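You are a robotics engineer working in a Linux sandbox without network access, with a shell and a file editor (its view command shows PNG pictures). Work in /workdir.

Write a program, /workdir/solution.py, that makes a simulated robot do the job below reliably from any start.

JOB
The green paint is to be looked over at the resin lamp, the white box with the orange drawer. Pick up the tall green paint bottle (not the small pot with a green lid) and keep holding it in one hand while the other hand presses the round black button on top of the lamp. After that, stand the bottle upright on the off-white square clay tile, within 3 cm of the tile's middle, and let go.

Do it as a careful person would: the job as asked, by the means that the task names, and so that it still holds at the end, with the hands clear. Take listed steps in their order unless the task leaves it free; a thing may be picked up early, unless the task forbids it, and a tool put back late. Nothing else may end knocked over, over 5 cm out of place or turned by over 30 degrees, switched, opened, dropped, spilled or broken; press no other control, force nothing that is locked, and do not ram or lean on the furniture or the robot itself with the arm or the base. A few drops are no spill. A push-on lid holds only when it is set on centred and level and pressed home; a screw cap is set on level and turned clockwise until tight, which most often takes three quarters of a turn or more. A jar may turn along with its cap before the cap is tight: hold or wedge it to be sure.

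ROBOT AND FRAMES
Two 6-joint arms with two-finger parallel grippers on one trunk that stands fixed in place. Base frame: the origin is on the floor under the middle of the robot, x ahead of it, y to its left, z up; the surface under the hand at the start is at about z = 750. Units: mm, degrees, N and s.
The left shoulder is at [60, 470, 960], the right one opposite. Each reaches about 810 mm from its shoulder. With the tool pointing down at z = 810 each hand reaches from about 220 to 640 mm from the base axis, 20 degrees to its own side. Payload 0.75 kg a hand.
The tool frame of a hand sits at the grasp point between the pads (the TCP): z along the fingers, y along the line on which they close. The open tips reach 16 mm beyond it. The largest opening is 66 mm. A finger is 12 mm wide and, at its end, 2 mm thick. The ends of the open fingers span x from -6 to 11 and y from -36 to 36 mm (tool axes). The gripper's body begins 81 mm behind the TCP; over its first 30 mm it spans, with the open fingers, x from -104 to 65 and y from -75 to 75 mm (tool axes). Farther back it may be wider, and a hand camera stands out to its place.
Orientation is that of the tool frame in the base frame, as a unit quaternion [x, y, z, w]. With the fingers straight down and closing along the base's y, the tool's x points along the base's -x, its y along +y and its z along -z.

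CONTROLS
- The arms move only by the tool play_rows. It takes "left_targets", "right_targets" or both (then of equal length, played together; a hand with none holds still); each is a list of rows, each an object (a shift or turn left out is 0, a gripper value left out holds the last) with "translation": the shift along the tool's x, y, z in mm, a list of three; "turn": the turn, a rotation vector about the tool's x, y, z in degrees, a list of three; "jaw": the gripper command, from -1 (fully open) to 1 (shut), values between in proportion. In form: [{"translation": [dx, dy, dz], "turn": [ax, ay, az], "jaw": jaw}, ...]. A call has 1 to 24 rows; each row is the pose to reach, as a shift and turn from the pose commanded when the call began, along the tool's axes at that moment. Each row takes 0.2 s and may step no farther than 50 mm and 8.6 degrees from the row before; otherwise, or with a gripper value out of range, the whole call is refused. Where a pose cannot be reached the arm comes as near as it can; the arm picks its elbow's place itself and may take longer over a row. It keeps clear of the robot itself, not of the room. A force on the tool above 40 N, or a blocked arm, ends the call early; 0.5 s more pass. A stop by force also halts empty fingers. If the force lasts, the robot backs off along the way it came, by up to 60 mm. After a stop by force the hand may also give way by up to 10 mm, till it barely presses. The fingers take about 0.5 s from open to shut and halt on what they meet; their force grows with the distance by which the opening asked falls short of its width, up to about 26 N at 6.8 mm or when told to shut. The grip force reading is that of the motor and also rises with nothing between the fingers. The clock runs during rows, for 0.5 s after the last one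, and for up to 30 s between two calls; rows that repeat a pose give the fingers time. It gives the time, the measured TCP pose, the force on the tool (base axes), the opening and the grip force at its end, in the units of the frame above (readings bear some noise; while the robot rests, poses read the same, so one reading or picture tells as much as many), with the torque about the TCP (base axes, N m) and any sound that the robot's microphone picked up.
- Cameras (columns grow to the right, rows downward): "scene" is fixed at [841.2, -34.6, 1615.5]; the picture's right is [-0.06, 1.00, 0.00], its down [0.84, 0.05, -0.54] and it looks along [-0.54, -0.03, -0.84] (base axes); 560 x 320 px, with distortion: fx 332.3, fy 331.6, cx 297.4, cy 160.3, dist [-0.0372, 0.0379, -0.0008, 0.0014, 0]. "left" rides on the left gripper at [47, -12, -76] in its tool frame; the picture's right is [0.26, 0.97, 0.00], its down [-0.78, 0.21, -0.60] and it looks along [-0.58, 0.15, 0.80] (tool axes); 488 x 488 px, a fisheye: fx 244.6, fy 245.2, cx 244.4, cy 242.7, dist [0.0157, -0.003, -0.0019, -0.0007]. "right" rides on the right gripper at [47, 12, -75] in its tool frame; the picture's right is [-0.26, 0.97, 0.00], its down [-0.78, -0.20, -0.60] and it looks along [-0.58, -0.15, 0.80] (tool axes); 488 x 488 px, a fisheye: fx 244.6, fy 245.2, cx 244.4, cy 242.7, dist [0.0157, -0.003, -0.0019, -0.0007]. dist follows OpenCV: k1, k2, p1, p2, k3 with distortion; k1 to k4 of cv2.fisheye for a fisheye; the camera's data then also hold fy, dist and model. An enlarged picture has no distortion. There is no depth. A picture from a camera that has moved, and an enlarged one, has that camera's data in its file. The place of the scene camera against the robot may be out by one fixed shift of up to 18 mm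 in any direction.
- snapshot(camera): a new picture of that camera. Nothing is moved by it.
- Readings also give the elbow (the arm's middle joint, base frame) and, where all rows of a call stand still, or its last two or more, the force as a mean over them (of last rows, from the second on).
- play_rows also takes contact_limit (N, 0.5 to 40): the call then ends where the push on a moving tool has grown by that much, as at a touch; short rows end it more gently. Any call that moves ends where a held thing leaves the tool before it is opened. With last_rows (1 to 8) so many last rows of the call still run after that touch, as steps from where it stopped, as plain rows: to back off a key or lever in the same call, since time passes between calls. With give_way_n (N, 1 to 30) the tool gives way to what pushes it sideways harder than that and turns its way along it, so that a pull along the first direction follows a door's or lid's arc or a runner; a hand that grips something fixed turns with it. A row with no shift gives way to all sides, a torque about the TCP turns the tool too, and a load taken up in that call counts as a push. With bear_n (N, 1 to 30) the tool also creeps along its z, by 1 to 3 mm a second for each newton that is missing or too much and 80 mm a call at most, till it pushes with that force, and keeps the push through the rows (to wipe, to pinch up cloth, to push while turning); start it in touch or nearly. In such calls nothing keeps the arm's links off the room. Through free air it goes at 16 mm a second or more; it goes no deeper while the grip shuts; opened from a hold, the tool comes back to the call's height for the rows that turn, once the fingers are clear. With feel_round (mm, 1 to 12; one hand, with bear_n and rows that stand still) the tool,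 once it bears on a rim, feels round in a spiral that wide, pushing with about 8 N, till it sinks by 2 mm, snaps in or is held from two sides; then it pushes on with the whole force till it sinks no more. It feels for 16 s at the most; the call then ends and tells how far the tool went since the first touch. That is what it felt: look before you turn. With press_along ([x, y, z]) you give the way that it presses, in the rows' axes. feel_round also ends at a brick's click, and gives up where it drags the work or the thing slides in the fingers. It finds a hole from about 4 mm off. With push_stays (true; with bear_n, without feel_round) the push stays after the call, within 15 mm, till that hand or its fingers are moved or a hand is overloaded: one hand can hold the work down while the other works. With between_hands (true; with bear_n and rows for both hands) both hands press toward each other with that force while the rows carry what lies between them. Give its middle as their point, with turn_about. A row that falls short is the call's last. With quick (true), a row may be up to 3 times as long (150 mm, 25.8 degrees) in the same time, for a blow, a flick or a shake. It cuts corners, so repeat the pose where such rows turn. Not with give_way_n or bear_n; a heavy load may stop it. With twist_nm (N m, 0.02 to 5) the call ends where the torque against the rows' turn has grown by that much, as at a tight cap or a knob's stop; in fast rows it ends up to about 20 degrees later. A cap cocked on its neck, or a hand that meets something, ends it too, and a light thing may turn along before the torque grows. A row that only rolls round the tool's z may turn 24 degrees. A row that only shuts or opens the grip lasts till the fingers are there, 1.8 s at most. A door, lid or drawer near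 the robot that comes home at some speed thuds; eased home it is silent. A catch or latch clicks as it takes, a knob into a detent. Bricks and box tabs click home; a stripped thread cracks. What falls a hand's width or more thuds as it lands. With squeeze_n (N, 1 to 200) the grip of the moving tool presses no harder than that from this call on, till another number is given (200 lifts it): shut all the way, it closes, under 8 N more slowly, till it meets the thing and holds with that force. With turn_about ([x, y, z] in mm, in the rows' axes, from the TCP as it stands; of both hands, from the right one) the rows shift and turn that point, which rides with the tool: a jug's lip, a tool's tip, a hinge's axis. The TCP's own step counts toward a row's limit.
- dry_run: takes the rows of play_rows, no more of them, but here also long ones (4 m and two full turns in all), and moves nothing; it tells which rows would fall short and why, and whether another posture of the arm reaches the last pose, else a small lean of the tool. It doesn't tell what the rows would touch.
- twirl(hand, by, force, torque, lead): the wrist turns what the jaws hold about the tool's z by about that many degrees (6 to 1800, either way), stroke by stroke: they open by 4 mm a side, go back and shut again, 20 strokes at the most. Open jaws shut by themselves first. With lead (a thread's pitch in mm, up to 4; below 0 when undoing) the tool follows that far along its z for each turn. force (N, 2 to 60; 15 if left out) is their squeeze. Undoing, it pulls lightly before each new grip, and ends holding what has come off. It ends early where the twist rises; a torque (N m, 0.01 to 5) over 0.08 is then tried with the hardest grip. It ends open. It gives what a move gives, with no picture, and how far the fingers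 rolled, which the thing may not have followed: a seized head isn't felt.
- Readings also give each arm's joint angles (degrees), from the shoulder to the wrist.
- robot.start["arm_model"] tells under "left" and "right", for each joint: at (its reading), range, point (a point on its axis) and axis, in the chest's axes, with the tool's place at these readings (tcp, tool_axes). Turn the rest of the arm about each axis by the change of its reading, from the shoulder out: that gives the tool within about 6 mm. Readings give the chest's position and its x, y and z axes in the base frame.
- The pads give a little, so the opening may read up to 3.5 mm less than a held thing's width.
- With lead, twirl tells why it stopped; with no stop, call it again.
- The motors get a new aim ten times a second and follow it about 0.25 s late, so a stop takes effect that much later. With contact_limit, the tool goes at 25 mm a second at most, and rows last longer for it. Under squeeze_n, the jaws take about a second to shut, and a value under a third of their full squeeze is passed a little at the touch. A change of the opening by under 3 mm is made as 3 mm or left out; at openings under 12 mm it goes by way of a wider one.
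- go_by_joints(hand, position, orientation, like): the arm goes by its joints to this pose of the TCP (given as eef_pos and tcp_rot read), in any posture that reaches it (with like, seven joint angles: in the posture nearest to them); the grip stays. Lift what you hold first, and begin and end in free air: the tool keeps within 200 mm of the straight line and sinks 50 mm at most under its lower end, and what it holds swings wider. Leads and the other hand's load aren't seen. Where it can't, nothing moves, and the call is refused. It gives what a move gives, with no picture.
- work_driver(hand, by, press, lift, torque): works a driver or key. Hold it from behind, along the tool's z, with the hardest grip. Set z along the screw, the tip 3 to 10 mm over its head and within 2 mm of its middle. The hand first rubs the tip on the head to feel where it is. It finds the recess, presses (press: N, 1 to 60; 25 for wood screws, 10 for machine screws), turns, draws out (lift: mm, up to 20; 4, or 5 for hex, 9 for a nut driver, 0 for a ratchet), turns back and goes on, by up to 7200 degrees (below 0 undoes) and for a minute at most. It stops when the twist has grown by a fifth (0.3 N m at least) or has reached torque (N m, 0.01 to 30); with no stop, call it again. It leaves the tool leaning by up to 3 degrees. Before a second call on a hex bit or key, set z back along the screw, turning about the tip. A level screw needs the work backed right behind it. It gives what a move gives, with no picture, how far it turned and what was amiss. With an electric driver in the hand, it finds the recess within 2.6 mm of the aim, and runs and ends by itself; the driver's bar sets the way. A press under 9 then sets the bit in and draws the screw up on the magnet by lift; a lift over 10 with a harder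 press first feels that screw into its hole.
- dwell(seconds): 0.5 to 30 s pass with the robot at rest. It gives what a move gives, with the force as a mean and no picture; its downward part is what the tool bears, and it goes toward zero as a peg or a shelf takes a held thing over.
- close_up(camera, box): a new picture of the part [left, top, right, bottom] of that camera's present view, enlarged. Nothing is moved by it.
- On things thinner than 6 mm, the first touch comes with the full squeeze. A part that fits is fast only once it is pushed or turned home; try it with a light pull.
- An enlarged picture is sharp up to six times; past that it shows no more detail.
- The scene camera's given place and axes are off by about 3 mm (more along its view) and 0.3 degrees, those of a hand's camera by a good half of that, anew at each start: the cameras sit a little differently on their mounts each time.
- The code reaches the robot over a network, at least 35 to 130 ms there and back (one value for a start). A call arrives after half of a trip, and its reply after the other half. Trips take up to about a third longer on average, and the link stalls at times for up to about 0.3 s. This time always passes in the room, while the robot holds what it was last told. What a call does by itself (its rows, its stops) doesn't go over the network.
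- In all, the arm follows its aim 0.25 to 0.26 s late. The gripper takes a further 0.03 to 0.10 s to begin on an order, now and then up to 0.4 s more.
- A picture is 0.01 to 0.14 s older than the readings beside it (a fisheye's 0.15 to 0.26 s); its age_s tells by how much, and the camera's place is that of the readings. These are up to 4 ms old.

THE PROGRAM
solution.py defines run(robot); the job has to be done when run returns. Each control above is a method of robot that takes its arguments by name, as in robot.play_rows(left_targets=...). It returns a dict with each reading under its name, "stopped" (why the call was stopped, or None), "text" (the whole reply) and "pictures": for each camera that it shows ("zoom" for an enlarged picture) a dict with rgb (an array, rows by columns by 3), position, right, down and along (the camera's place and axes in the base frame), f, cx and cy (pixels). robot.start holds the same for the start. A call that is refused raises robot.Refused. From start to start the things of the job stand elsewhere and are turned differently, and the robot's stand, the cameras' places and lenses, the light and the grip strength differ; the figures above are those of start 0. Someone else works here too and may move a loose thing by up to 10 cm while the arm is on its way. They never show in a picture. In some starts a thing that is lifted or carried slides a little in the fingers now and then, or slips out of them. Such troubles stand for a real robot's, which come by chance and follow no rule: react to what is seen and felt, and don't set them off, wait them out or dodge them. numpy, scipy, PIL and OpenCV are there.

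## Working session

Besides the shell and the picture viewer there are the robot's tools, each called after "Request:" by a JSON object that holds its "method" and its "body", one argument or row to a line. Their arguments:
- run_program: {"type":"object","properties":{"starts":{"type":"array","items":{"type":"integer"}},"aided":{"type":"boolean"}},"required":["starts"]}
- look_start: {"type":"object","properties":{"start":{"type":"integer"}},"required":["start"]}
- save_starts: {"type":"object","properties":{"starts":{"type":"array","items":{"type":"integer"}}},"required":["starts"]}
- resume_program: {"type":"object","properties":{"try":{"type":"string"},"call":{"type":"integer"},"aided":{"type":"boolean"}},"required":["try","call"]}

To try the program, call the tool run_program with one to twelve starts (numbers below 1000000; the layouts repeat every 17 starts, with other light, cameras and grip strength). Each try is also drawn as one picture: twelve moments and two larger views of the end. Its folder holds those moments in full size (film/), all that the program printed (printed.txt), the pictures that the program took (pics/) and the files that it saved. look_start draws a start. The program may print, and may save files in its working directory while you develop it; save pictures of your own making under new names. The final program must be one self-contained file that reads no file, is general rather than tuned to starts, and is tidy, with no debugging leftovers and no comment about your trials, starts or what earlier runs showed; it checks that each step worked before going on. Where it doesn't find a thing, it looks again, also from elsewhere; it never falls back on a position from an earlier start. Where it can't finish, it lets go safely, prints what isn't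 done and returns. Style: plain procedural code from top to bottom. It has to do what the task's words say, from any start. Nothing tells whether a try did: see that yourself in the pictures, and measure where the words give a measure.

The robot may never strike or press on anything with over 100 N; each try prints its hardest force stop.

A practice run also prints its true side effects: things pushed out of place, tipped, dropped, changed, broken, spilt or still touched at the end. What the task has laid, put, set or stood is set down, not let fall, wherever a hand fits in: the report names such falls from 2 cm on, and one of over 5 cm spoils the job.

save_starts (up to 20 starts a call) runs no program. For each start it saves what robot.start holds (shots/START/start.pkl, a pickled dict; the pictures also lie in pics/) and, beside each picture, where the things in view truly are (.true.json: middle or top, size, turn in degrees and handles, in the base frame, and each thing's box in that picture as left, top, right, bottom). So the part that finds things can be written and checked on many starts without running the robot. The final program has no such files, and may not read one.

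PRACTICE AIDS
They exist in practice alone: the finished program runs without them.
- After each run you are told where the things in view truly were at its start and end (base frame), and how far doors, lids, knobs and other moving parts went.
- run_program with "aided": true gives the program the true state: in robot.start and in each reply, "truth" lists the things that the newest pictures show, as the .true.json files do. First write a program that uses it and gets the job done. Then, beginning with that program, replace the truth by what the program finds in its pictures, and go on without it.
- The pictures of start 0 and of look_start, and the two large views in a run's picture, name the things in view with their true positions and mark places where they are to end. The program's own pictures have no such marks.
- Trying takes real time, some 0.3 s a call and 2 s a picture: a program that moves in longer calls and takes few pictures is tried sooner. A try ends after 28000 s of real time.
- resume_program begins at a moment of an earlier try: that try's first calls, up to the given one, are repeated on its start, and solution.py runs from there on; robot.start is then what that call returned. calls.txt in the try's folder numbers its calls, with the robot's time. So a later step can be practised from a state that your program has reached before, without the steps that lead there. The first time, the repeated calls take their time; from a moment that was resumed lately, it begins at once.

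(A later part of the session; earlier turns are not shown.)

View /tmp/ov0.png

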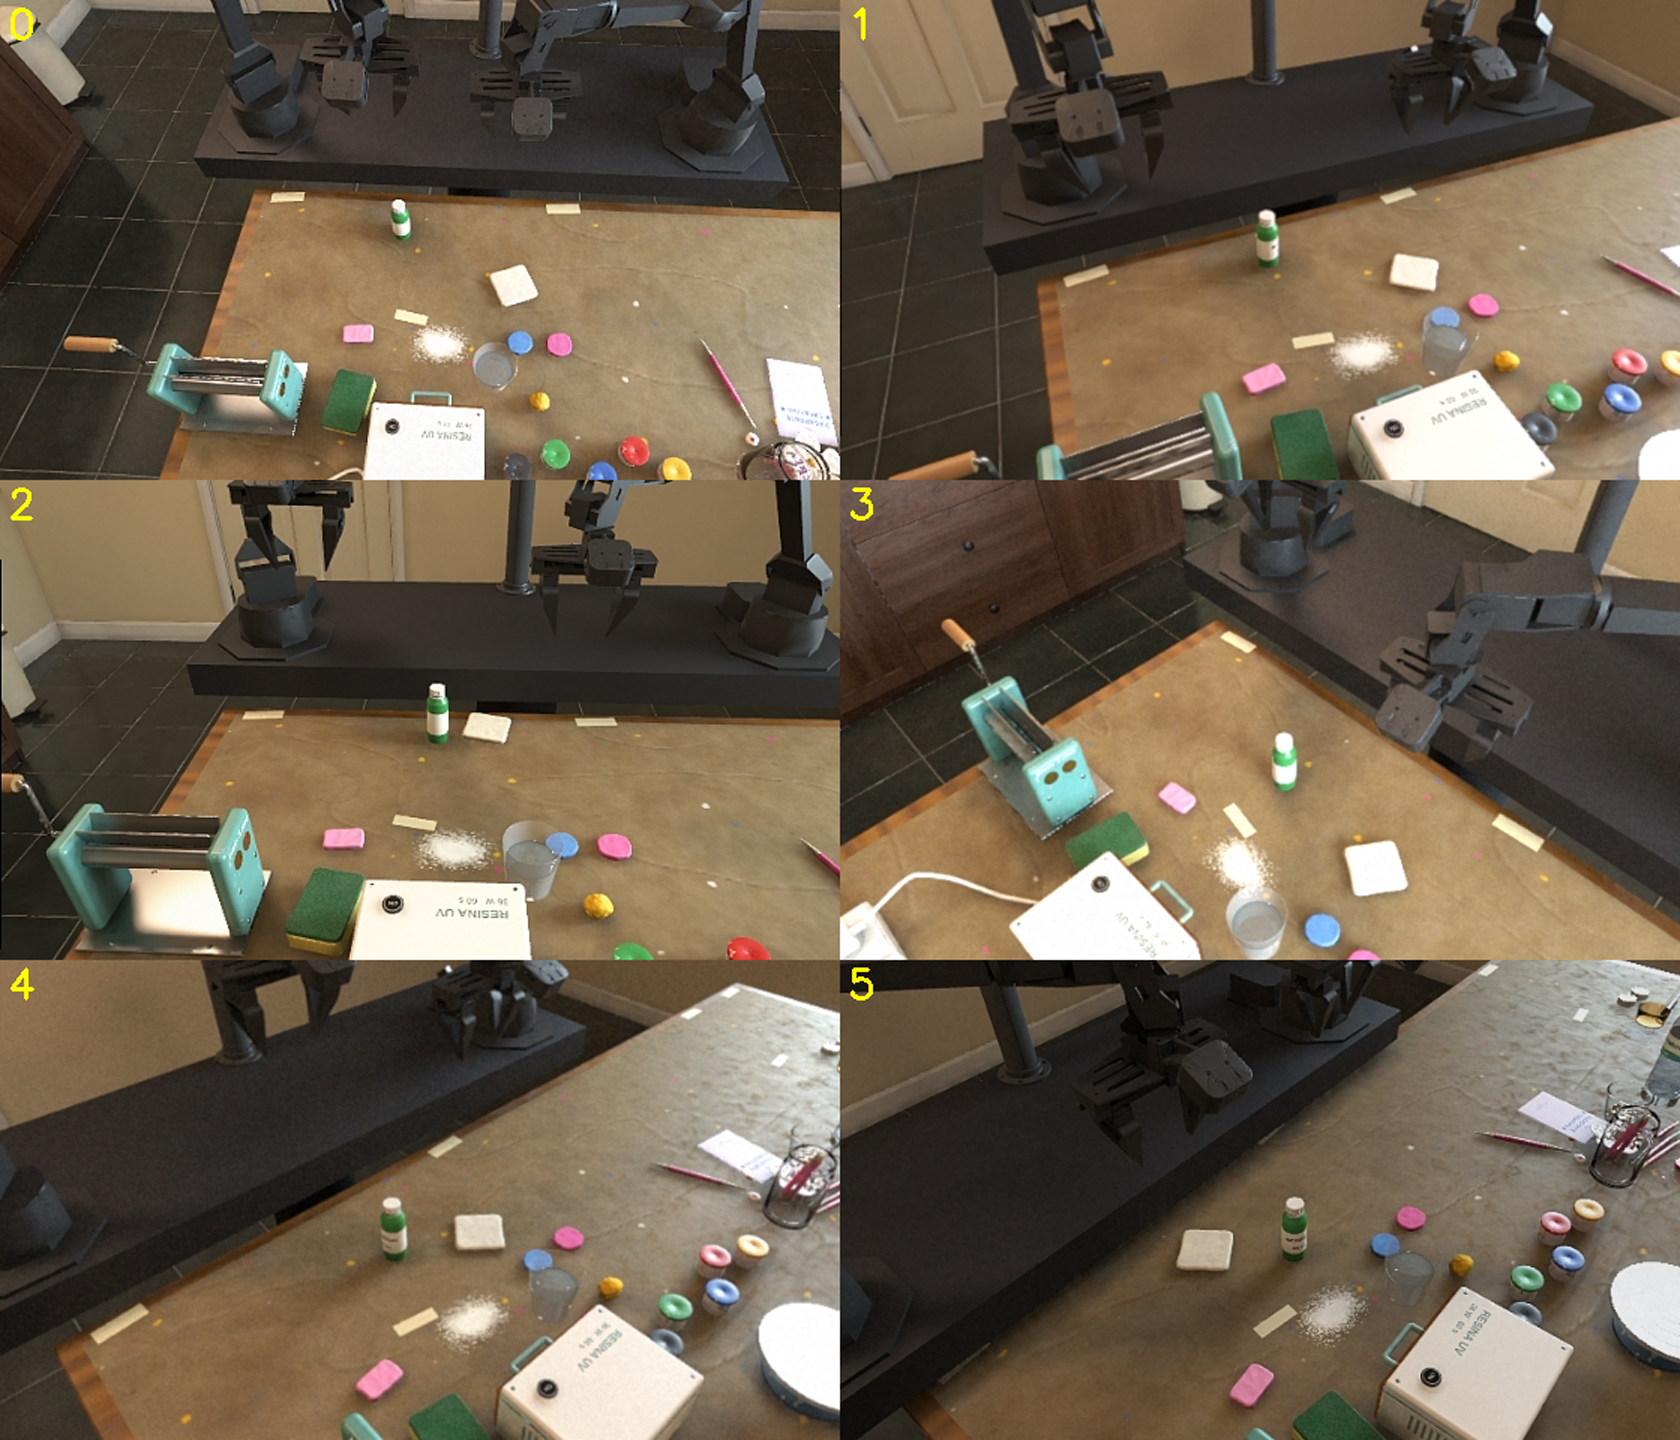

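View /tmp/ov1.png

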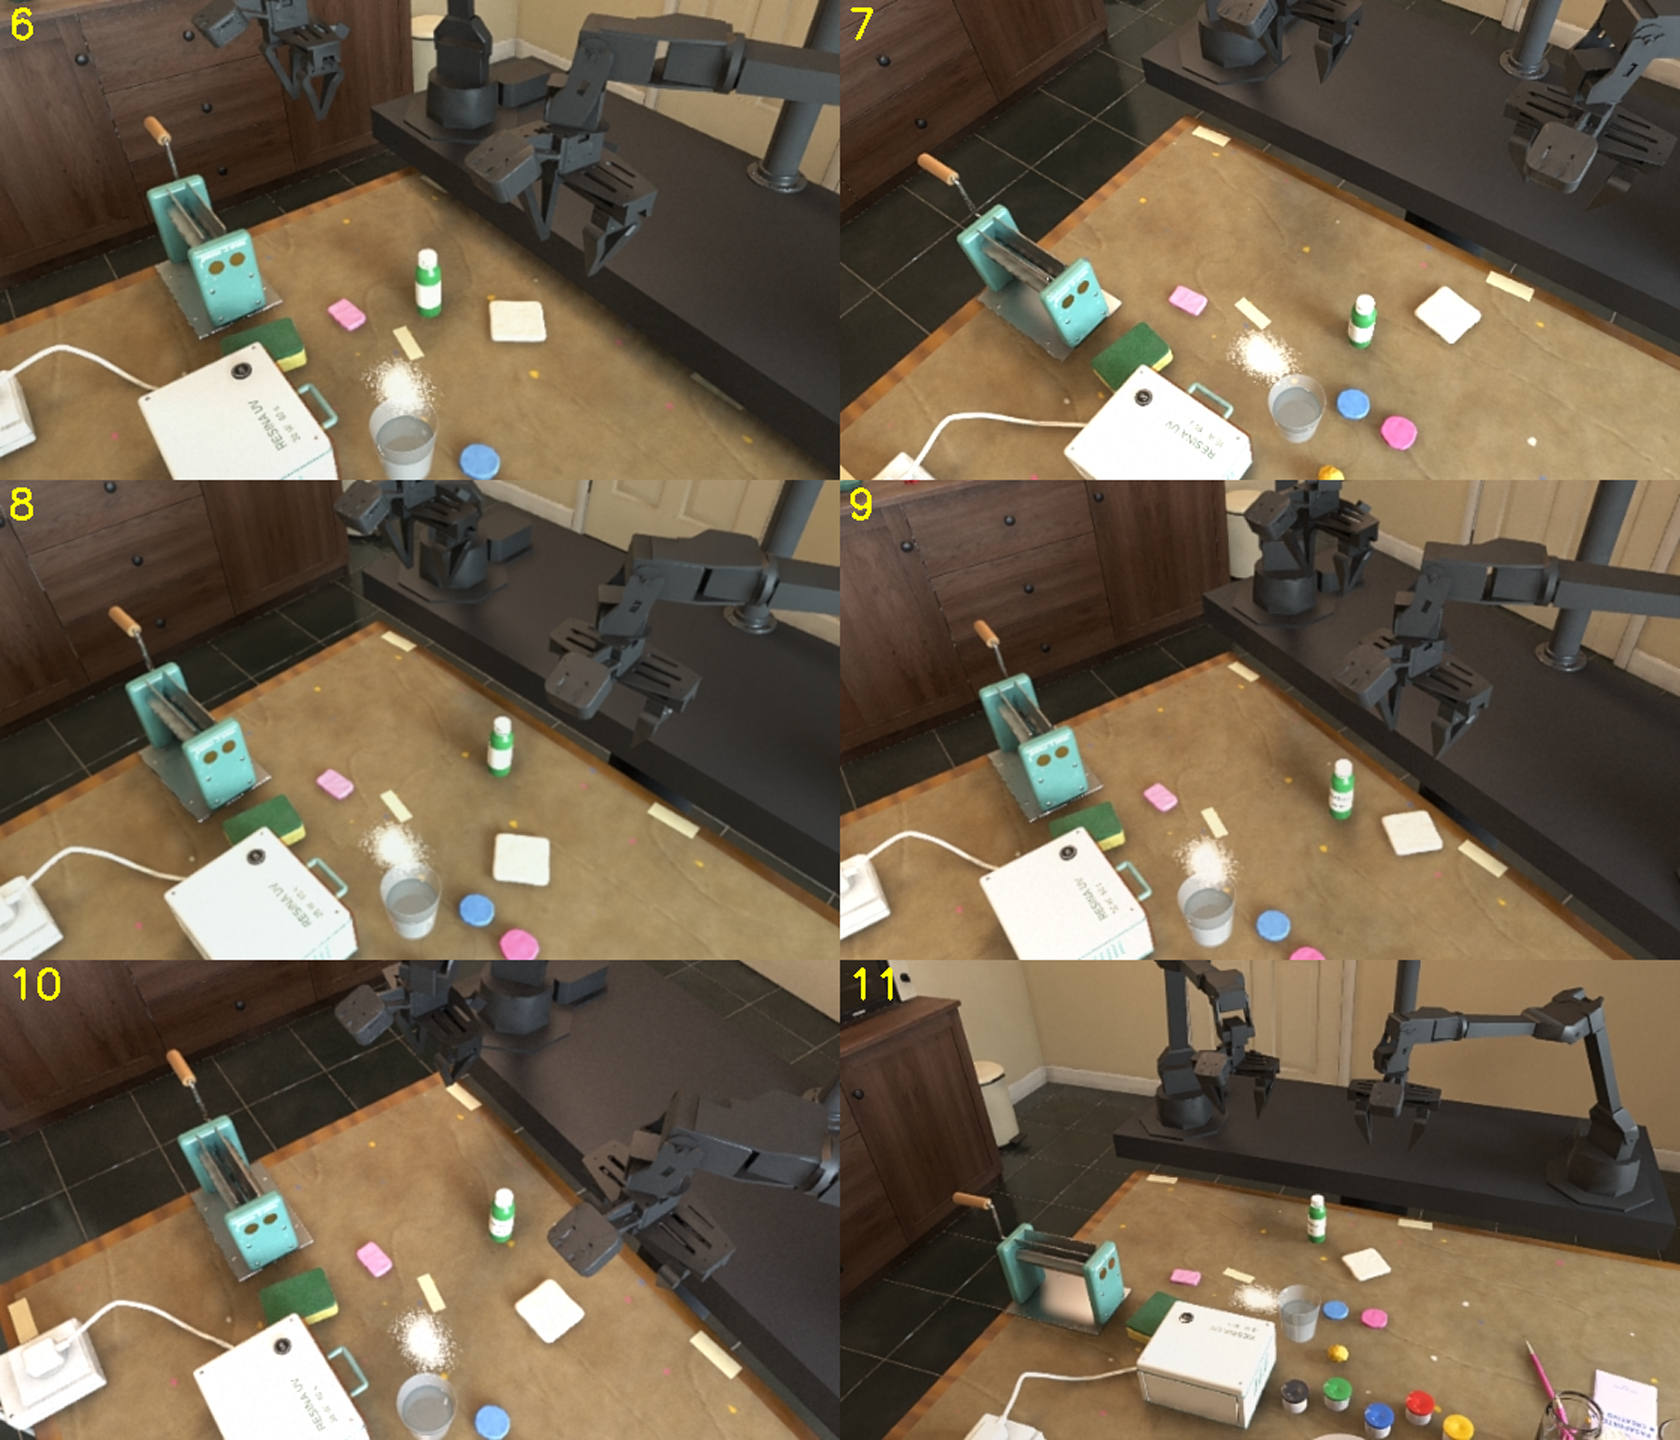

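View /tmp/ov2.png

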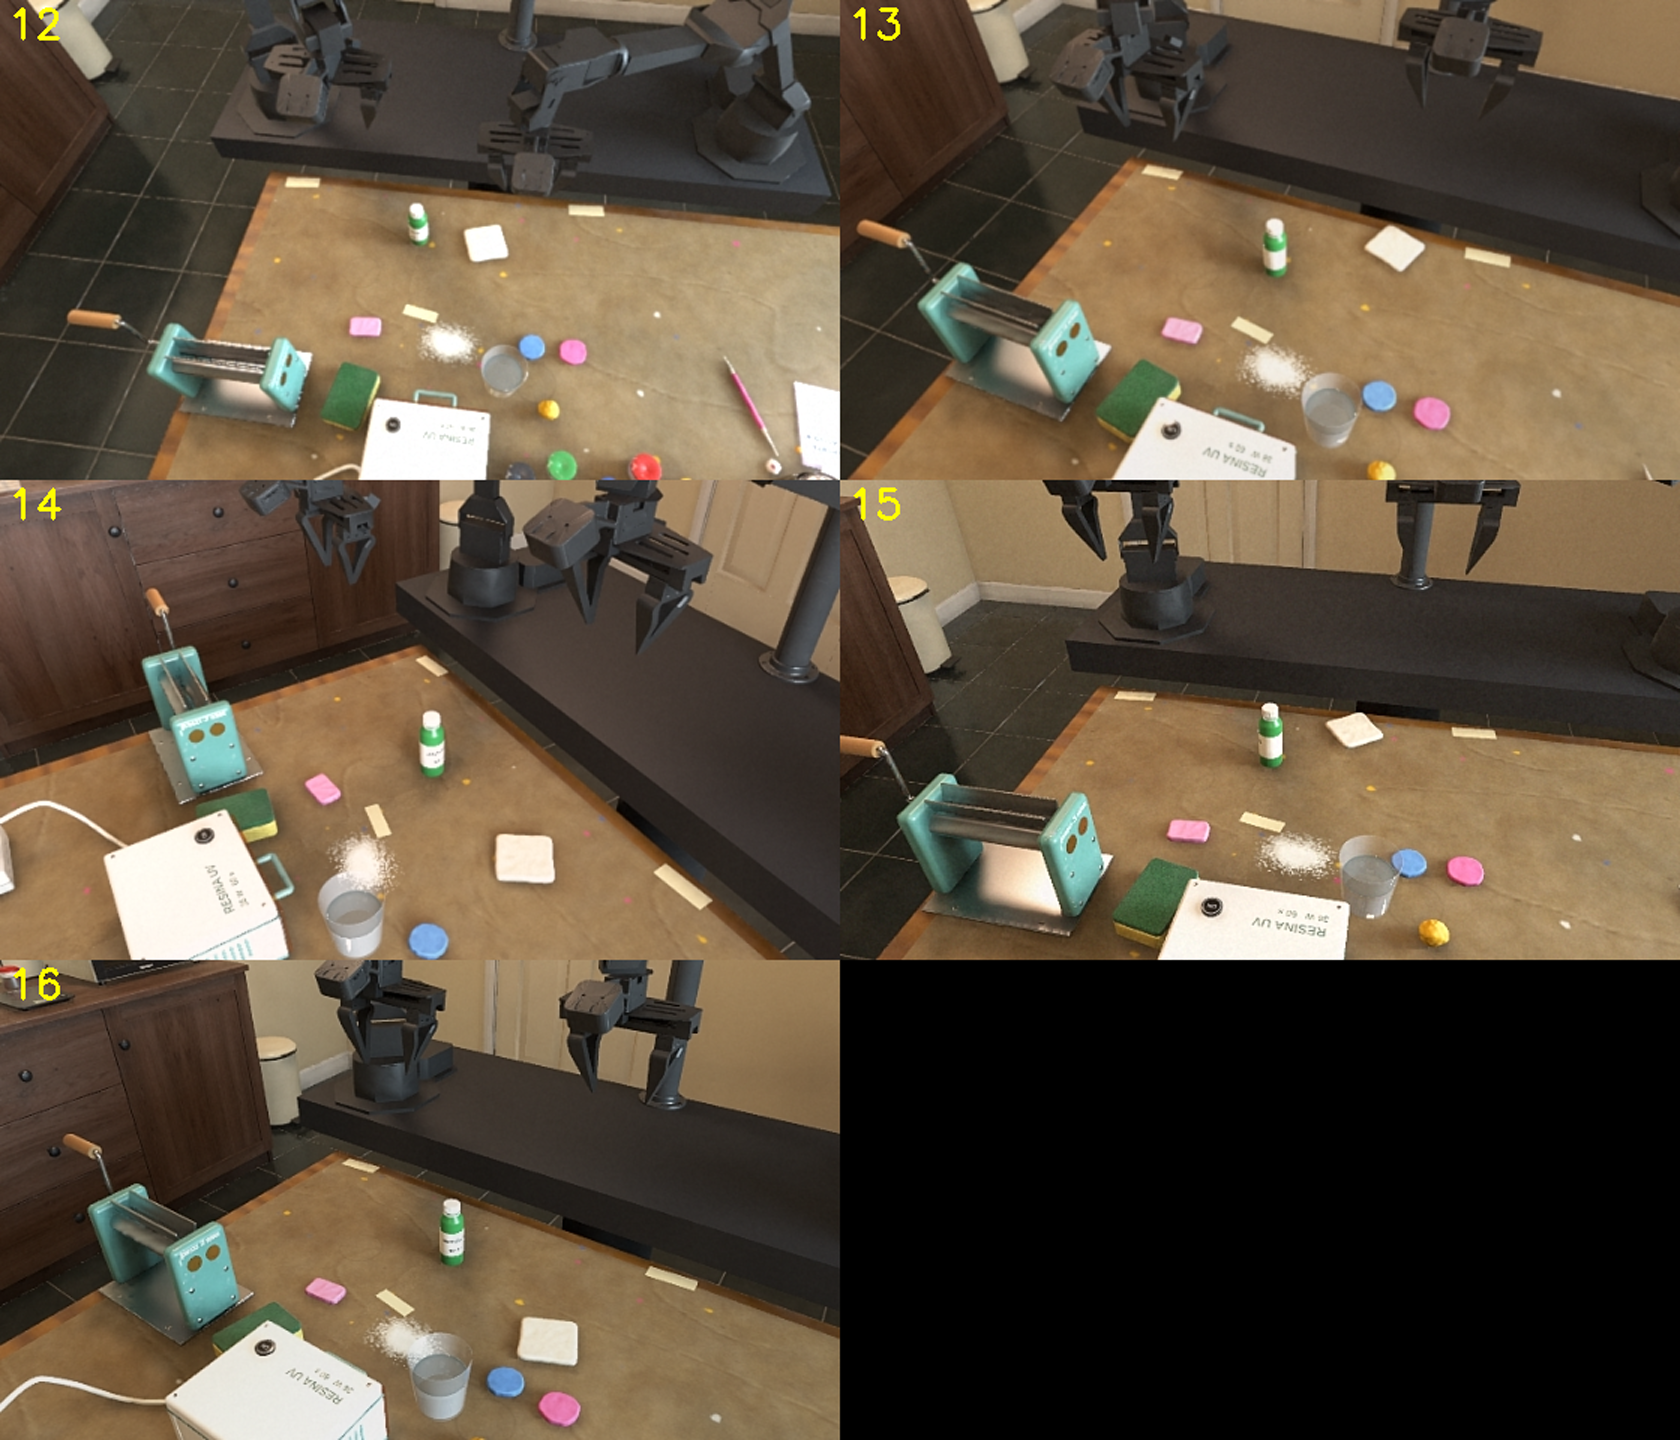

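```bash
cd /workdir && mkdir -p dev && cat > dev/cam.py <<'E'
import numpy as np,cv2,json,pickle
def axes(p): return np.array([p['right'],p['down'],p['along']],float)
def K(p): return np.array([[p['f'],0,p['cx']],[0,p.get('fy',p['f']),p['cy']],[0,0,1.]])
def project(p,P):
    c=(np.atleast_2d(np.asarray(P,float))-p['position'])@axes(p).T
    d=np.asarray(p.get('dist',[0]*5),float)
    if p.get('model')=='fisheye':
        r=np.hypot(c[:,0],c[:,1]);t=np.arctan2(r,c[:,2])
        td=t*(1+d[0]*t**2+d[1]*t**4+d[2]*t**6+d[3]*t**8)
        xy=c[:,:2]*(td/np.maximum(r,1e-9))[:,None]
        return xy*[p['f'],p.get('fy',p['f'])]+[p['cx'],p['cy']]
    return cv2.projectPoints(c,np.zeros(3),np.zeros(3),K(p),d)[0][:,0]
def load(i): return pickle.load(open(f'/workdir/shots/{i}/start.pkl','rb'))
def truth(i,c): return {t['name']:t for t in json.load(open(f'/workdir/shots/{i}/pics/000_{c}.true.json'))['things']}
E
cat > /tmp/e.py <<'E'
import sys; sys.path.insert(0,'dev')
from cam import *
for i in range(17):
    s=load(i); out=[]
    for c in ['scene','left','right']:
        p=s['pictures'][c]; e=[]
        for n,t in truth(i,c).items():
            if n in('resin lamp button','lid','clay disc','dry clay tile','yellow clay ball'):
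                b=t['box']; u=project(p,t['centre'])[0]
                e.append([(b[0]+b[2])/2-u[0],(b[1]+b[3])/2-u[1]])
        out.append(f"{c} {np.round(np.median(e,0),1)} sd {np.round(np.std(e,0),1)}")
    print(i,*out,sep=' | ')
print(json.dumps(truth(12,'right'),indent=0).replace('\n',''))
for i in range(17):
  for c in ['scene','left','right']:
    t=truth(i,c)
    if 'resin lamp' in t: print(i,t['resin lamp']); break
E
python3 /tmp/e.py
```

```text
Traceback (most recent call last):
  File "/tmp/e.py", line 9, in <module>
    b=t['box']; u=project(p,t['centre'])[0]
      ~^^^^^^^
KeyError: 'box'
```

```bash
cd /workdir && sed -i "s/if n in('resin lamp button'/if 'box' in t and n in('resin lamp button'/" /tmp/e.py && python3 /tmp/e.py
```

```text
0 | scene [ 3.2 -2.9] sd [0.6 0.5] | left [-4.2  5.1] sd [1.7 1.9] | right [-1.  -2.1] sd [2.  4.1]
1 | scene [ 0.2 -2.1] sd [0.9 0.5] | left [0.3 2.4] sd [5. 3.] | right [-21.3 -13.7] sd [6.3 5. ]
2 | scene [-3.4 -3.5] sd [0.7 0.5] | left [5.5 4.8] sd [0.6 1.6] | right [ 1.5 -3. ] sd [1.2 0.5]
3 | scene [ 1.8 -7.2] sd [0.3 1.7] | left [-10.2   5. ] sd [5.8 8.4] | right [6.6 4.3] sd [3.7 1.9]
4 | scene [-2.7 -2.7] sd [0.4 0.3] | left [-4.5 -2.5] sd [3.7 2.6] | right [ 3.2 11.1] sd [0.5 8.3]
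5 | scene [-4.2 -2. ] sd [1.  0.6] | left [-13.7  -2.3] sd [4.2 3. ] | right [-11.4  -4.2] sd [6.9 5.7]
6 | scene [-1.7 -3.1] sd [0.9 4.9] | left [8.5 0.1] sd [4.8 6.2] | right [ 7.  -2.4] sd [2.6 5. ]
7 | scene [ 4.6 -5. ] sd [0.6 0.4] | left [0.4 0.9] sd [2.3 1. ] | right [-11.3  -6.6] sd [4.9 1.2]
8 | scene [ 0.  -3.8] sd [0.4 2.7] | left [-4.7  0.9] sd [6.  5.2] | right [-5.5  4. ] sd [1.3 1.7]
9 | scene [-1.1 -2.7] sd [0.5 3.4] | left [-4.6 -5.1] sd [0.4 1.1] | right [ 4.6 11.3] sd [3.9 1.9]
10 | scene [2.5 2. ] sd [0.8 4.5] | left [-5.5  5.2] sd [0.6 1.7] | right [13.2 -2.2] sd [0.3 1. ]
11 | scene [ 4.1 -4. ] sd [0.5 0.4] | left [ 3.1 -2. ] sd [0.4 0.6] | right [-7.7  3.1] sd [5.5 3.1]
12 | scene [-0.7 -3.3] sd [0.6 0.5] | left [  4.7 -12.5] sd [7.1 4.4] | right [-1.8 -2.4] sd [3.1 1.6]
13 | scene [ 0.9 -1.1] sd [1.6 0.9] | left [8.  0.4] sd [0.7 1.4] | right [-3.2 -7.8] sd [2.7 8. ]
14 | scene [-5.4 -3.1] sd [1.9 4.1] | left [3.5 4.7] sd [3.2 4. ] | right [ 4.6 14.1] sd [4.3 2.1]
15 | scene [-1.2 -3.9] sd [1.  0.5] | left [ 2.  -6.7] sd [0.6 0.7] | right [-7.3  3.5] sd [1.7 2.6]
16 | scene [-0.5 -4.5] sd [0.6 2.3] | left [-1.4  1.7] sd [2.3 1.8] | right [ 1.9 -4.8] sd [5.9 4.2]
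{"acrylic paint bottle": {"name": "acrylic paint bottle","centre": [314.0,-155.0,799.0],"size": [34.0,34.0,98.0],"yaw": 43.0,"tilt": 0,"foot_top_z": [750.0,848.0],"box": [282,74,315,101]},"resin lamp button": {"name": "resin lamp button","centre": [685.0,-130.0,843.0],"handles": [[685.0,-130.0,844.0]],"moves": "slides","axis": [0.0,0.0,-1.0],"now": -0.0,"shut_open": [0.0,2.0],"box": [341,285,352,293]},"dry clay tile": {"name": "dry clay tile","centre": [310.0,-26.0,754.0],"size": [75.0,75.0,8.0],"yaw": 18.0,"tilt": 0,"foot_top_z": [750.0,758.0],"box": [334,41,397,109]},"lid": {"name": "lid","centre": [314.0,-155.0,846.0],"size": [24.0,24.0,11.0],"yaw": 43.0,"tilt": 0,"foot_top_z": [840.0,851.0],"box": [296,78,319,99]},"clay disc": {"name": "clay disc","centre": [510.0,140.0,754.0],"size": [45.0,44.0,8.0],"yaw": -90.0,"tilt": 0,"foot_top_z": [750.0,758.0],"box": [430,155,451,181]},"rinsing cup": {"name": "rinsing cup","centre": [575.0,22.0,788.0],"size": [72.0,70.0,75.0],"yaw": -90.0,"tilt": 0,"foot_top_z": [750.0,825.0]},"yellow clay ball": {"name": "yellow clay ball","centre": [616.0,100.0,763.0],"corners": [[629.0,96.0,764.0],[619.0,116.0,763.0],[602.0,104.0,763.0],[611.0,84.0,763.0]],"top_z": 775.0},"pink polymer clay slab": {"name": "pink polymer clay slab","centre": [510.0,-220.0,754.0],"size": [55.0,34.0,9.0],"yaw": -84.0,"tilt": 0,"foot_top_z": [750.0,759.0],"box": [266,190,297,214]},"clay roller crank": {"name": "clay roller crank","centre": [616.0,-443.0,874.0],"handles": [[616.0,-565.0,930.0]],"moves": "turns","axis": [0.0,1.0,0.0],"pivot": [616.0,-395.0,855.0],"now": 0.0,"shut_open": [0.0,360.0],"box": [173,284,243,312]},"back roller": {"name": "back roller","centre": [644.0,-395.0,855.0],"moves": "turns","axis": [0.0,-1.0,0.0],"pivot": [644.0,-395.0,855.0],"now":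 0.0,"shut_open": [0.0,360.0],"box": [179,297,246,312]},"resin lamp drawer": {"name": "resin lamp drawer","centre": [683.0,-80.0,774.0],"handles": [[620.0,-80.0,790.0]],"moves": "slides","axis": [-1.0,0.0,0.0],"now": 0.0,"shut_open": [0.0,100.0],"box": [319,244,359,275]},"green paint pot lid": {"name": "green paint pot lid","centre": [699.0,119.0,779.0],"size": [42.0,42.0,5.0],"yaw": -90.0,"tilt": 0,"foot_top_z": [777.0,782.0]},"green paint pot": {"name": "green paint pot","centre": [699.0,119.0,765.0],"size": [38.0,36.0,31.0],"yaw": -90.0,"tilt": 0,"foot_top_z": [750.0,781.0]},"resin pot lid": {"name": "resin pot lid","centre": [722.0,59.0,779.0],"size": [42.0,42.0,5.0],"yaw": -90.0,"tilt": 0,"foot_top_z": [777.0,782.0]},"resin lamp": {"name": "resin lamp","centre": [720.0,-80.0,795.0],"size": [170.0,140.0,91.0],"yaw": -90.0,"tilt": 0,"foot_top_z": [750.0,841.0],"box": [316,252,379,320]}}
5 {'name': 'resin lamp', 'centre': [670.0, -30.0, 795.0], 'size': [170.0, 140.0, 91.0], 'yaw': -90.0, 'tilt': 0, 'foot_top_z': [750.0, 841.0], 'box': [358, 218, 489, 331]}
12 {'name': 'resin lamp', 'centre': [720.0, -80.0, 795.0], 'size': [170.0, 140.0, 91.0], 'yaw': -90.0, 'tilt': 0, 'foot_top_z': [750.0, 841.0], 'box': [237, 265, 326, 329]}
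13 {'name': 'resin lamp', 'centre': [720.0, -80.0, 795.0], 'size': [170.0, 140.0, 91.0], 'yaw': -90.0, 'tilt': 0, 'foot_top_z': [750.0, 841.0], 'box': [174, 265, 304, 331]}
```

```bash
cd /workdir && cat > solution.py <<'E'
import pickle
import numpy as np
from scipy.spatial.transform import Rotation as Rot
np.set_printoptions(precision=1, suppress=True)
SH={'left':np.array([60,470,960.]),'right':np.array([60,-470,960.])}
def frame(az,tilt):
    az,tilt=np.radians([az,tilt])
    z=np.array([np.sin(tilt)*np.cos(az),np.sin(tilt)*np.sin(az),-np.cos(tilt)]);y=np.array([-np.sin(az),np.cos(az),0])
    return np.column_stack([np.cross(y,z),y,z])
def run(robot):
    log=[]; S={'r':robot.start}
    def pose(h): return np.array(S['r'][h+'_eef_pos']),Rot.from_quat(S['r'][h+'_tcp_rot']).as_matrix()
    cmd={h:pose(h) for h in SH}
    def note(tag,r):
        log.append((tag,r))
    def move(h,p,R,jaw=None,step=25,hold=2,tag='',**kw):
        p0,R0=cmd[h]; d=R0.T@(p-p0); w=np.degrees(Rot.from_matrix(R0.T@R).as_rotvec())
        n=int(max(1,np.ceil(np.linalg.norm(d)/step),np.ceil(np.linalg.norm(w)/6)))
        n=min(n,24-hold)
        rows=[{'translation':list(d*min(k,n)/n),'turn':list(w*min(k,n)/n)} for k in range(1,n+1+hold)]
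        if jaw is not None:
            for r in rows: r['jaw']=jaw
        r=robot.play_rows(**{h+'_targets':rows},**kw); S['r']=r; cmd[h]=(p,R); note(tag,r)
        q,Q=pose(h)
        print(tag,h,'t',r['clock'],'cmd',p,'err',q-p,'rot',np.degrees(Rot.from_matrix(Q@R.T).as_rotvec()),'F',r[h+'_ft_force'],'w',r[h+'_width'],r[h+'_grasp_force'],'J',r[h+'_joint angles'],'stop',r['stopped'],list(r['pictures']))
        return r
    def snap(c,tag):
        r=robot.snapshot(camera=c); note(tag,r); return r
    T={t['name']:t for t in robot.start['truth']}
    print(robot.start['truth'][0])
    for n in ['acrylic paint bottle','dry clay tile','resin lamp button']:
        sc=robot.start['pictures']['scene']; c=(np.array(T[n]['centre'])-sc['position'])@np.array([sc['right'],sc['down'],sc['along']]).T
        u=c[:2]/c[2]*sc['f']+[sc['cx'],sc['cy']]
        r=robot.close_up(camera='scene',box=[int(u[0]-30),int(u[1]-30),int(u[0]+30),int(u[1]+30)]); note('zoom '+n,r)
    print(r['text']); print({k:(v.shape if k=='rgb' else v) for k,v in r['pictures']['zoom'].items()}); print(list(r))
    b=np.array(T['acrylic paint bottle']['centre']); g=b.copy(); g[2]=810
    az=np.degrees(np.arctan2(*(g-SH['left'])[1::-1])); R=frame(az,45)
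    r=move('left',g-R[:,2]*170,R,tag='pre170'); print(r['text'])
    snap('left','pre170')
    for d in (110,70,35):
        move('left',g-R[:,2]*d,R,tag=f'pre{d}'); snap('left',f'pre{d}')
    snap('scene','pre')
    bt=np.array(T['resin lamp button']['centre'])
    az=np.degrees(np.arctan2(*(bt-SH['right'])[1::-1])); R=frame(az,45)
    tip=bt-R[:,2]*16
    for hh in (120,70,35):
        move('right',tip+[0,0,hh]-R[:,2]*max(0,hh-70),R,jaw=1,tag=f'btn{hh}'); snap('right',f'btn{hh}')
    r=robot.close_up(camera='right',box=[170,90,330,250]); note('zoomr',r)
    snap('scene','btn')
    pickle.dump(log,open('log.pkl','wb'))
E
```

```text
(no output)
```

Request:
{"method": "run_program", "body": {
  "starts": [0],
  "aided": true
}}

```text
start 0: the program ran to its end; ended at 17 s after 20 calls; force stops 0; side effects: none; picture: runs/002_start0/film.png
truly, at the start (base frame, mm): acrylic paint bottle middle [287.0, -163.0, 799.0], turned -135.0 degrees; resin lamp button middle [685.0, -130.0, 843.0], slid to -0.0 (shut 0.0, open 2.0); dry clay tile middle [395.0, 61.0, 754.0], turned -158.0 degrees; lid middle [287.0, -163.0, 846.0], turned -135.0 degrees; clay disc middle [511.0, 70.0, 754.0], turned -90.0 degrees; clay disc middle [510.0, 140.0, 754.0], turned -90.0 degrees; rinsing cup middle [575.0, 22.0, 788.0], turned -90.0 degrees; pink polymer clay slab middle [510.0, -220.0, 754.0], turned -84.0 degrees; yellow clay ball middle [616.0, 100.0, 763.0]
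truly, at the end (base frame, mm): acrylic paint bottle middle [287.0, -163.0, 799.0], turned -135.0 degrees; resin lamp button middle [685.0, -130.0, 843.0], slid to -0.0 (shut 0.0, open 2.0); dry clay tile middle [395.0, 61.0, 754.0], turned -158.0 degrees; lid middle [287.0, -163.0, 846.0], turned -135.0 degrees; resin lamp middle [720.0, -80.0, 795.0], turned -90.0 degrees; resin lamp drawer middle [683.0, -80.0, 774.0], slid to 0.0 (shut 0.0, open 100.0); sponge middle [635.0, -215.0, 766.0]; rinsing cup middle [575.0, 22.0, 788.0], turned -90.0 degrees; resin lamp cord middle [805.0, -273.0, 780.0]; resin pot lid middle [722.0, 59.0, 779.0], turned -90.0 degrees; pink polymer clay slab middle [510.0, -220.0, 754.0], turned -84.0 degrees; back roller middle [644.0, -395.0, 855.0], turned to 0.0 degrees (shut 0.0, open 360.0); yellow clay ball middle [616.0, 100.0, 763.0]; green paint pot lid middle [699.0, 119.0, 779.0], turned -90.0 degrees; green paint pot middle [699.0, 119.0, 765.0], turned -90.0 degrees; clay disc middle [511.0, 70.0, 754.0], turned -90.0 degrees
truly, parts that move: resin lamp button slides from 0 (shut) to 2 (open) mm: -0 at the start, -0 to -0 on the way, -0 at the end; resin lamp drawer slides from 0 (shut) to 100 (open) mm: 0 at the start, 0 to 0 on the way, 0 at the end; back roller turns from 0 (shut) to 360 (open) degrees: 0 at the start, 0 to 0 on the way, 0 at the end; clay roller crank turns from 0 (shut) to 360 (open) degrees: 0 at the start, 0 to 0 on the way, 0 at the end
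0, -163.0, 799.0], 'size': [34.0, 34.0, 98.0], 'yaw': -135.0, 'tilt': 0, 'foot_top_z': [750.0, 848.0]}
5.20 times; it has an f, cx and cy of its own
{'position': array([ 841.2,  -34.6, 1615.5]), 'right': array([-0.1,  1. ,  0. ]), 'down': array([ 0.8,  0. , -0.5]), 'along': array([-0.5, -0. , -0.8]), 'f': 1728.6, 'cx': 487.0, 'cy': -506.2, 'age_s': 0.077, 'rgb': (318, 560, 3)}
['stopped', 'text', '5.20 times; it has an f, cx and cy of its own', 'truth', 'pictures']
pre170 left t 4.2 cmd [246.4 -49.8 930.2] err [ 0.2 -1.2 10.1] rot [-0.5 -0.5  0.2] F [-0.5, -3.4, 6.6] w 66.0 0.0 J [70.4, 18.0, 0.0, 101.3, -1.5, 15.2, 1.4] stop None []
clock: 4.2
left_eef_pos: [246.6, -51.0, 940.3]
left_tcp_rot: [0.53, 0.754, -0.221, 0.319]
left_ft_force: [-0.5, -3.4, 6.6]
left_mean force: [0.59, -3.39, 5.65]
left_moment: [0.48, 0.06, -0.01]
left_width: 66.0
left_grasp_force: 0.0
left_joint angles: [70.4, 18.0, 0.0, 101.3, -1.5, 15.2, 1.4]
left_elbow: [110.0, 329.1, 1226.9]
right_eef_pos: [304.6, -182.3, 1104.4]
right_tcp_rot: [0.0, 1.0, -0.006, -0.003]
right_ft_force: [-2.4, -2.7, -2.4]
right_mean force: [-1.41, -2.35, -3.24]
right_moment: [0.18, -0.04, 0.06]
right_width: 66.0
right_grasp_force: 0.0
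right_joint angles: [49.7, 4.8, 0.0, 75.6, -0.2, 100.3, 49.7]
right_elbow: [115.2, -405.9, 1253.9]
left joints allow a turn about the tool's z of: [180.0, -170.0]
chest position: [0.1, 0.1, 960.3]
chest axes: [[1.0, 0.0, 0.0], [0.0, 1.0, 0.0], [0.0, 0.0, 1.0]]
pre110 left t 6.0 cmd [260.7 -89.8 887.8] err [-1.5  2.7  3.7] rot [ 0.4 -0.2 -0.1] F [-4.9, 14.1, 3.3] w 66.0 0.1 J [70.4, 29.0, 0.0, 93.2, -1.1, 13.2, 0.9] stop None []
pre70 left t 7.5 cmd [ 270.3 -116.4  859.5] err [-1.   1.7  4.7] rot [ 0.2 -0.2 -0.1] F [-6.2, 16.2, 2.9] w 66.0 0.1 J [70.4, 36.5, 0.0, 85.7, -1.1, 13.1, 0.8] stop None []
pre35 left t 9.1 cmd [ 278.6 -139.7  834.7] err [-0.6  0.5  5.2] rot [ 0.2 -0.3 -0. ] F [-5.7, 18.5, 3.2] w 66.0 0.0 J [70.4, 43.4, 0.0, 77.9, -1.0, 13.7, 0.7] stop None []
btn120 right t 13.5 cmd [ 644.  -152.3 1009.7] err [-3.8  0.7 -0.9] rot [-0.1  1.  -0.1] F [-21.8, -10.8, -4.3] w 0.0 18.7 J [28.7, 35.7, 0.0, 57.5, 0.1, 42.8, 0.3] stop None []
btn70 right t 15.4 cmd [ 675.1 -135.4  924.3] err [-0.7  1.6 -0.2] rot [ 0.3  0.5 -0.1] F [-7.8, -4.7, 2.7] w 0.0 18.0 J [28.6, 48.4, 0.0, 51.0, 0.4, 36.0, 0.1] stop None []
btn35 right t 17.0 cmd [ 675.1 -135.4  889.3] err [0.7 2.2 4.9] rot [ 0.5 -0.  -0.1] F [3.1, 1.2, 5.1] w 0.0 17.9 J [28.6, 50.2, 0.0, 53.7, 0.4, 30.9, 0.1] stop None []
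```

```bash
cd /workdir && ls runs/002_start0 runs/002_start0/pics runs/002_start0/film; cat runs/002_start0/calls.txt | cut -c1-150; head -c 700 runs/002_start0/printed.txt; cat > dev/sheet.py <<'E'
import sys,cv2,numpy as np
def sheet(ims,out,cols=3,h=488):
    ims=[cv2.resize(i,None,fx=h/i.shape[0],fy=h/i.shape[0],interpolation=cv2.INTER_AREA if h<i.shape[0] else cv2.INTER_CUBIC) for i in ims]
    w=max(i.shape[1] for i in ims)
    ims=[np.pad(i,((0,max(0,h-i.shape[0])),(0,w-i.shape[1]),(0,0)))[:h] for i in ims]
    while len(ims)%cols: ims.append(ims[0]*0)
    cv2.imwrite(out,np.vstack([np.hstack(ims[k:k+cols]) for k in range(0,len(ims),cols)]))
if __name__=='__main__':
    sheet([cv2.imread(f) for f in sys.argv[4:]],sys.argv[1],int(sys.argv[2]),int(sys.argv[3]))
E
python3 dev/sheet.py /tmp/a.png 4 488 runs/002_start0/pics/*left.png runs/002_start0/pics/*right.png;  python3 dev/sheet.py /tmp/b.png 3 320 runs/002_start0/pics/*zoom.png runs/002_start0/pics/*scene.png
```

```text
runs/002_start0:
calls.txt
film
film.png
log.pkl
pics
printed.txt
solution.py

runs/002_start0/film:
00_0s.png
01_0s.png
02_6s.png
03_6s.png
04_9s.png
05_9s.png
06_15s.png
07_15s.png
08_17s.png
09_17s.png
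10_17s.png
11_17s.png

runs/002_start0/pics:
000_left.json
000_left.png
000_right.json
000_right.png
000_scene.json
000_scene.png
001_zoom.json
001_zoom.png
002_zoom.json
002_zoom.png
003_zoom.json
003_zoom.png
005_left.json
005_left.png
008_left.json
008_left.png
010_left.json
010_left.png
012_left.json
012_left.png
013_scene.json
013_scene.png
015_right.json
015_right.png
018_right.json
018_right.png
020_right.json
020_right.png
021_zoom.json
021_zoom.png
022_scene.json
022_scene.png
1 0.1 s close_up
2 0.2 s close_up
3 0.4 s close_up
4 4.2 s play_rows
5 4.3 s snapshot
6 6.0 s play_rows
7 6.1 s snapshot
8 7.5 s play_rows
9 7.7 s snapshot
10 9.1 s play_rows
11 9.2 s snapshot
12 9.4 s snapshot
13 13.5 s play_rows
14 13.6 s snapshot
15 15.4 s play_rows
16 15.5 s snapshot
17 17.0 s play_rows
18 17.1 s snapshot
19 17.2 s close_up
20 17.4 s snapshot
{'name': 'acrylic paint bottle', 'centre': [287.0, -163.0, 799.0], 'size': [34.0, 34.0, 98.0], 'yaw': -135.0, 'tilt': 0, 'foot_top_z': [750.0, 848.0]}
5.20 times; it has an f, cx and cy of its own
{'position': array([ 841.2,  -34.6, 1615.5]), 'right': array([-0.1,  1. ,  0. ]), 'down': array([ 0.8,  0. , -0.5]), 'along': array([-0.5, -0. , -0.8]), 'f': 1728.6, 'cx': 487.0, 'cy': -506.2, 'age_s': 0.077, 'rgb': (318, 560, 3)}
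['stopped', 'text', '5.20 times; it has an f, cx and cy of its own', 'truth', 'pictures']
pre170 left t 4.2 cmd [246.4 -49.8 930.2] err [ 0.2 -1.2 10.1] rot [-0.5 -0.5  0.2] F [-0.5, -3.4, 6.6] w 66.0 0.0 J [70.4, 18.0, 0.0, 101.3, -1.5, 15.2, 1.4] stop None []
clock: 4.2
```

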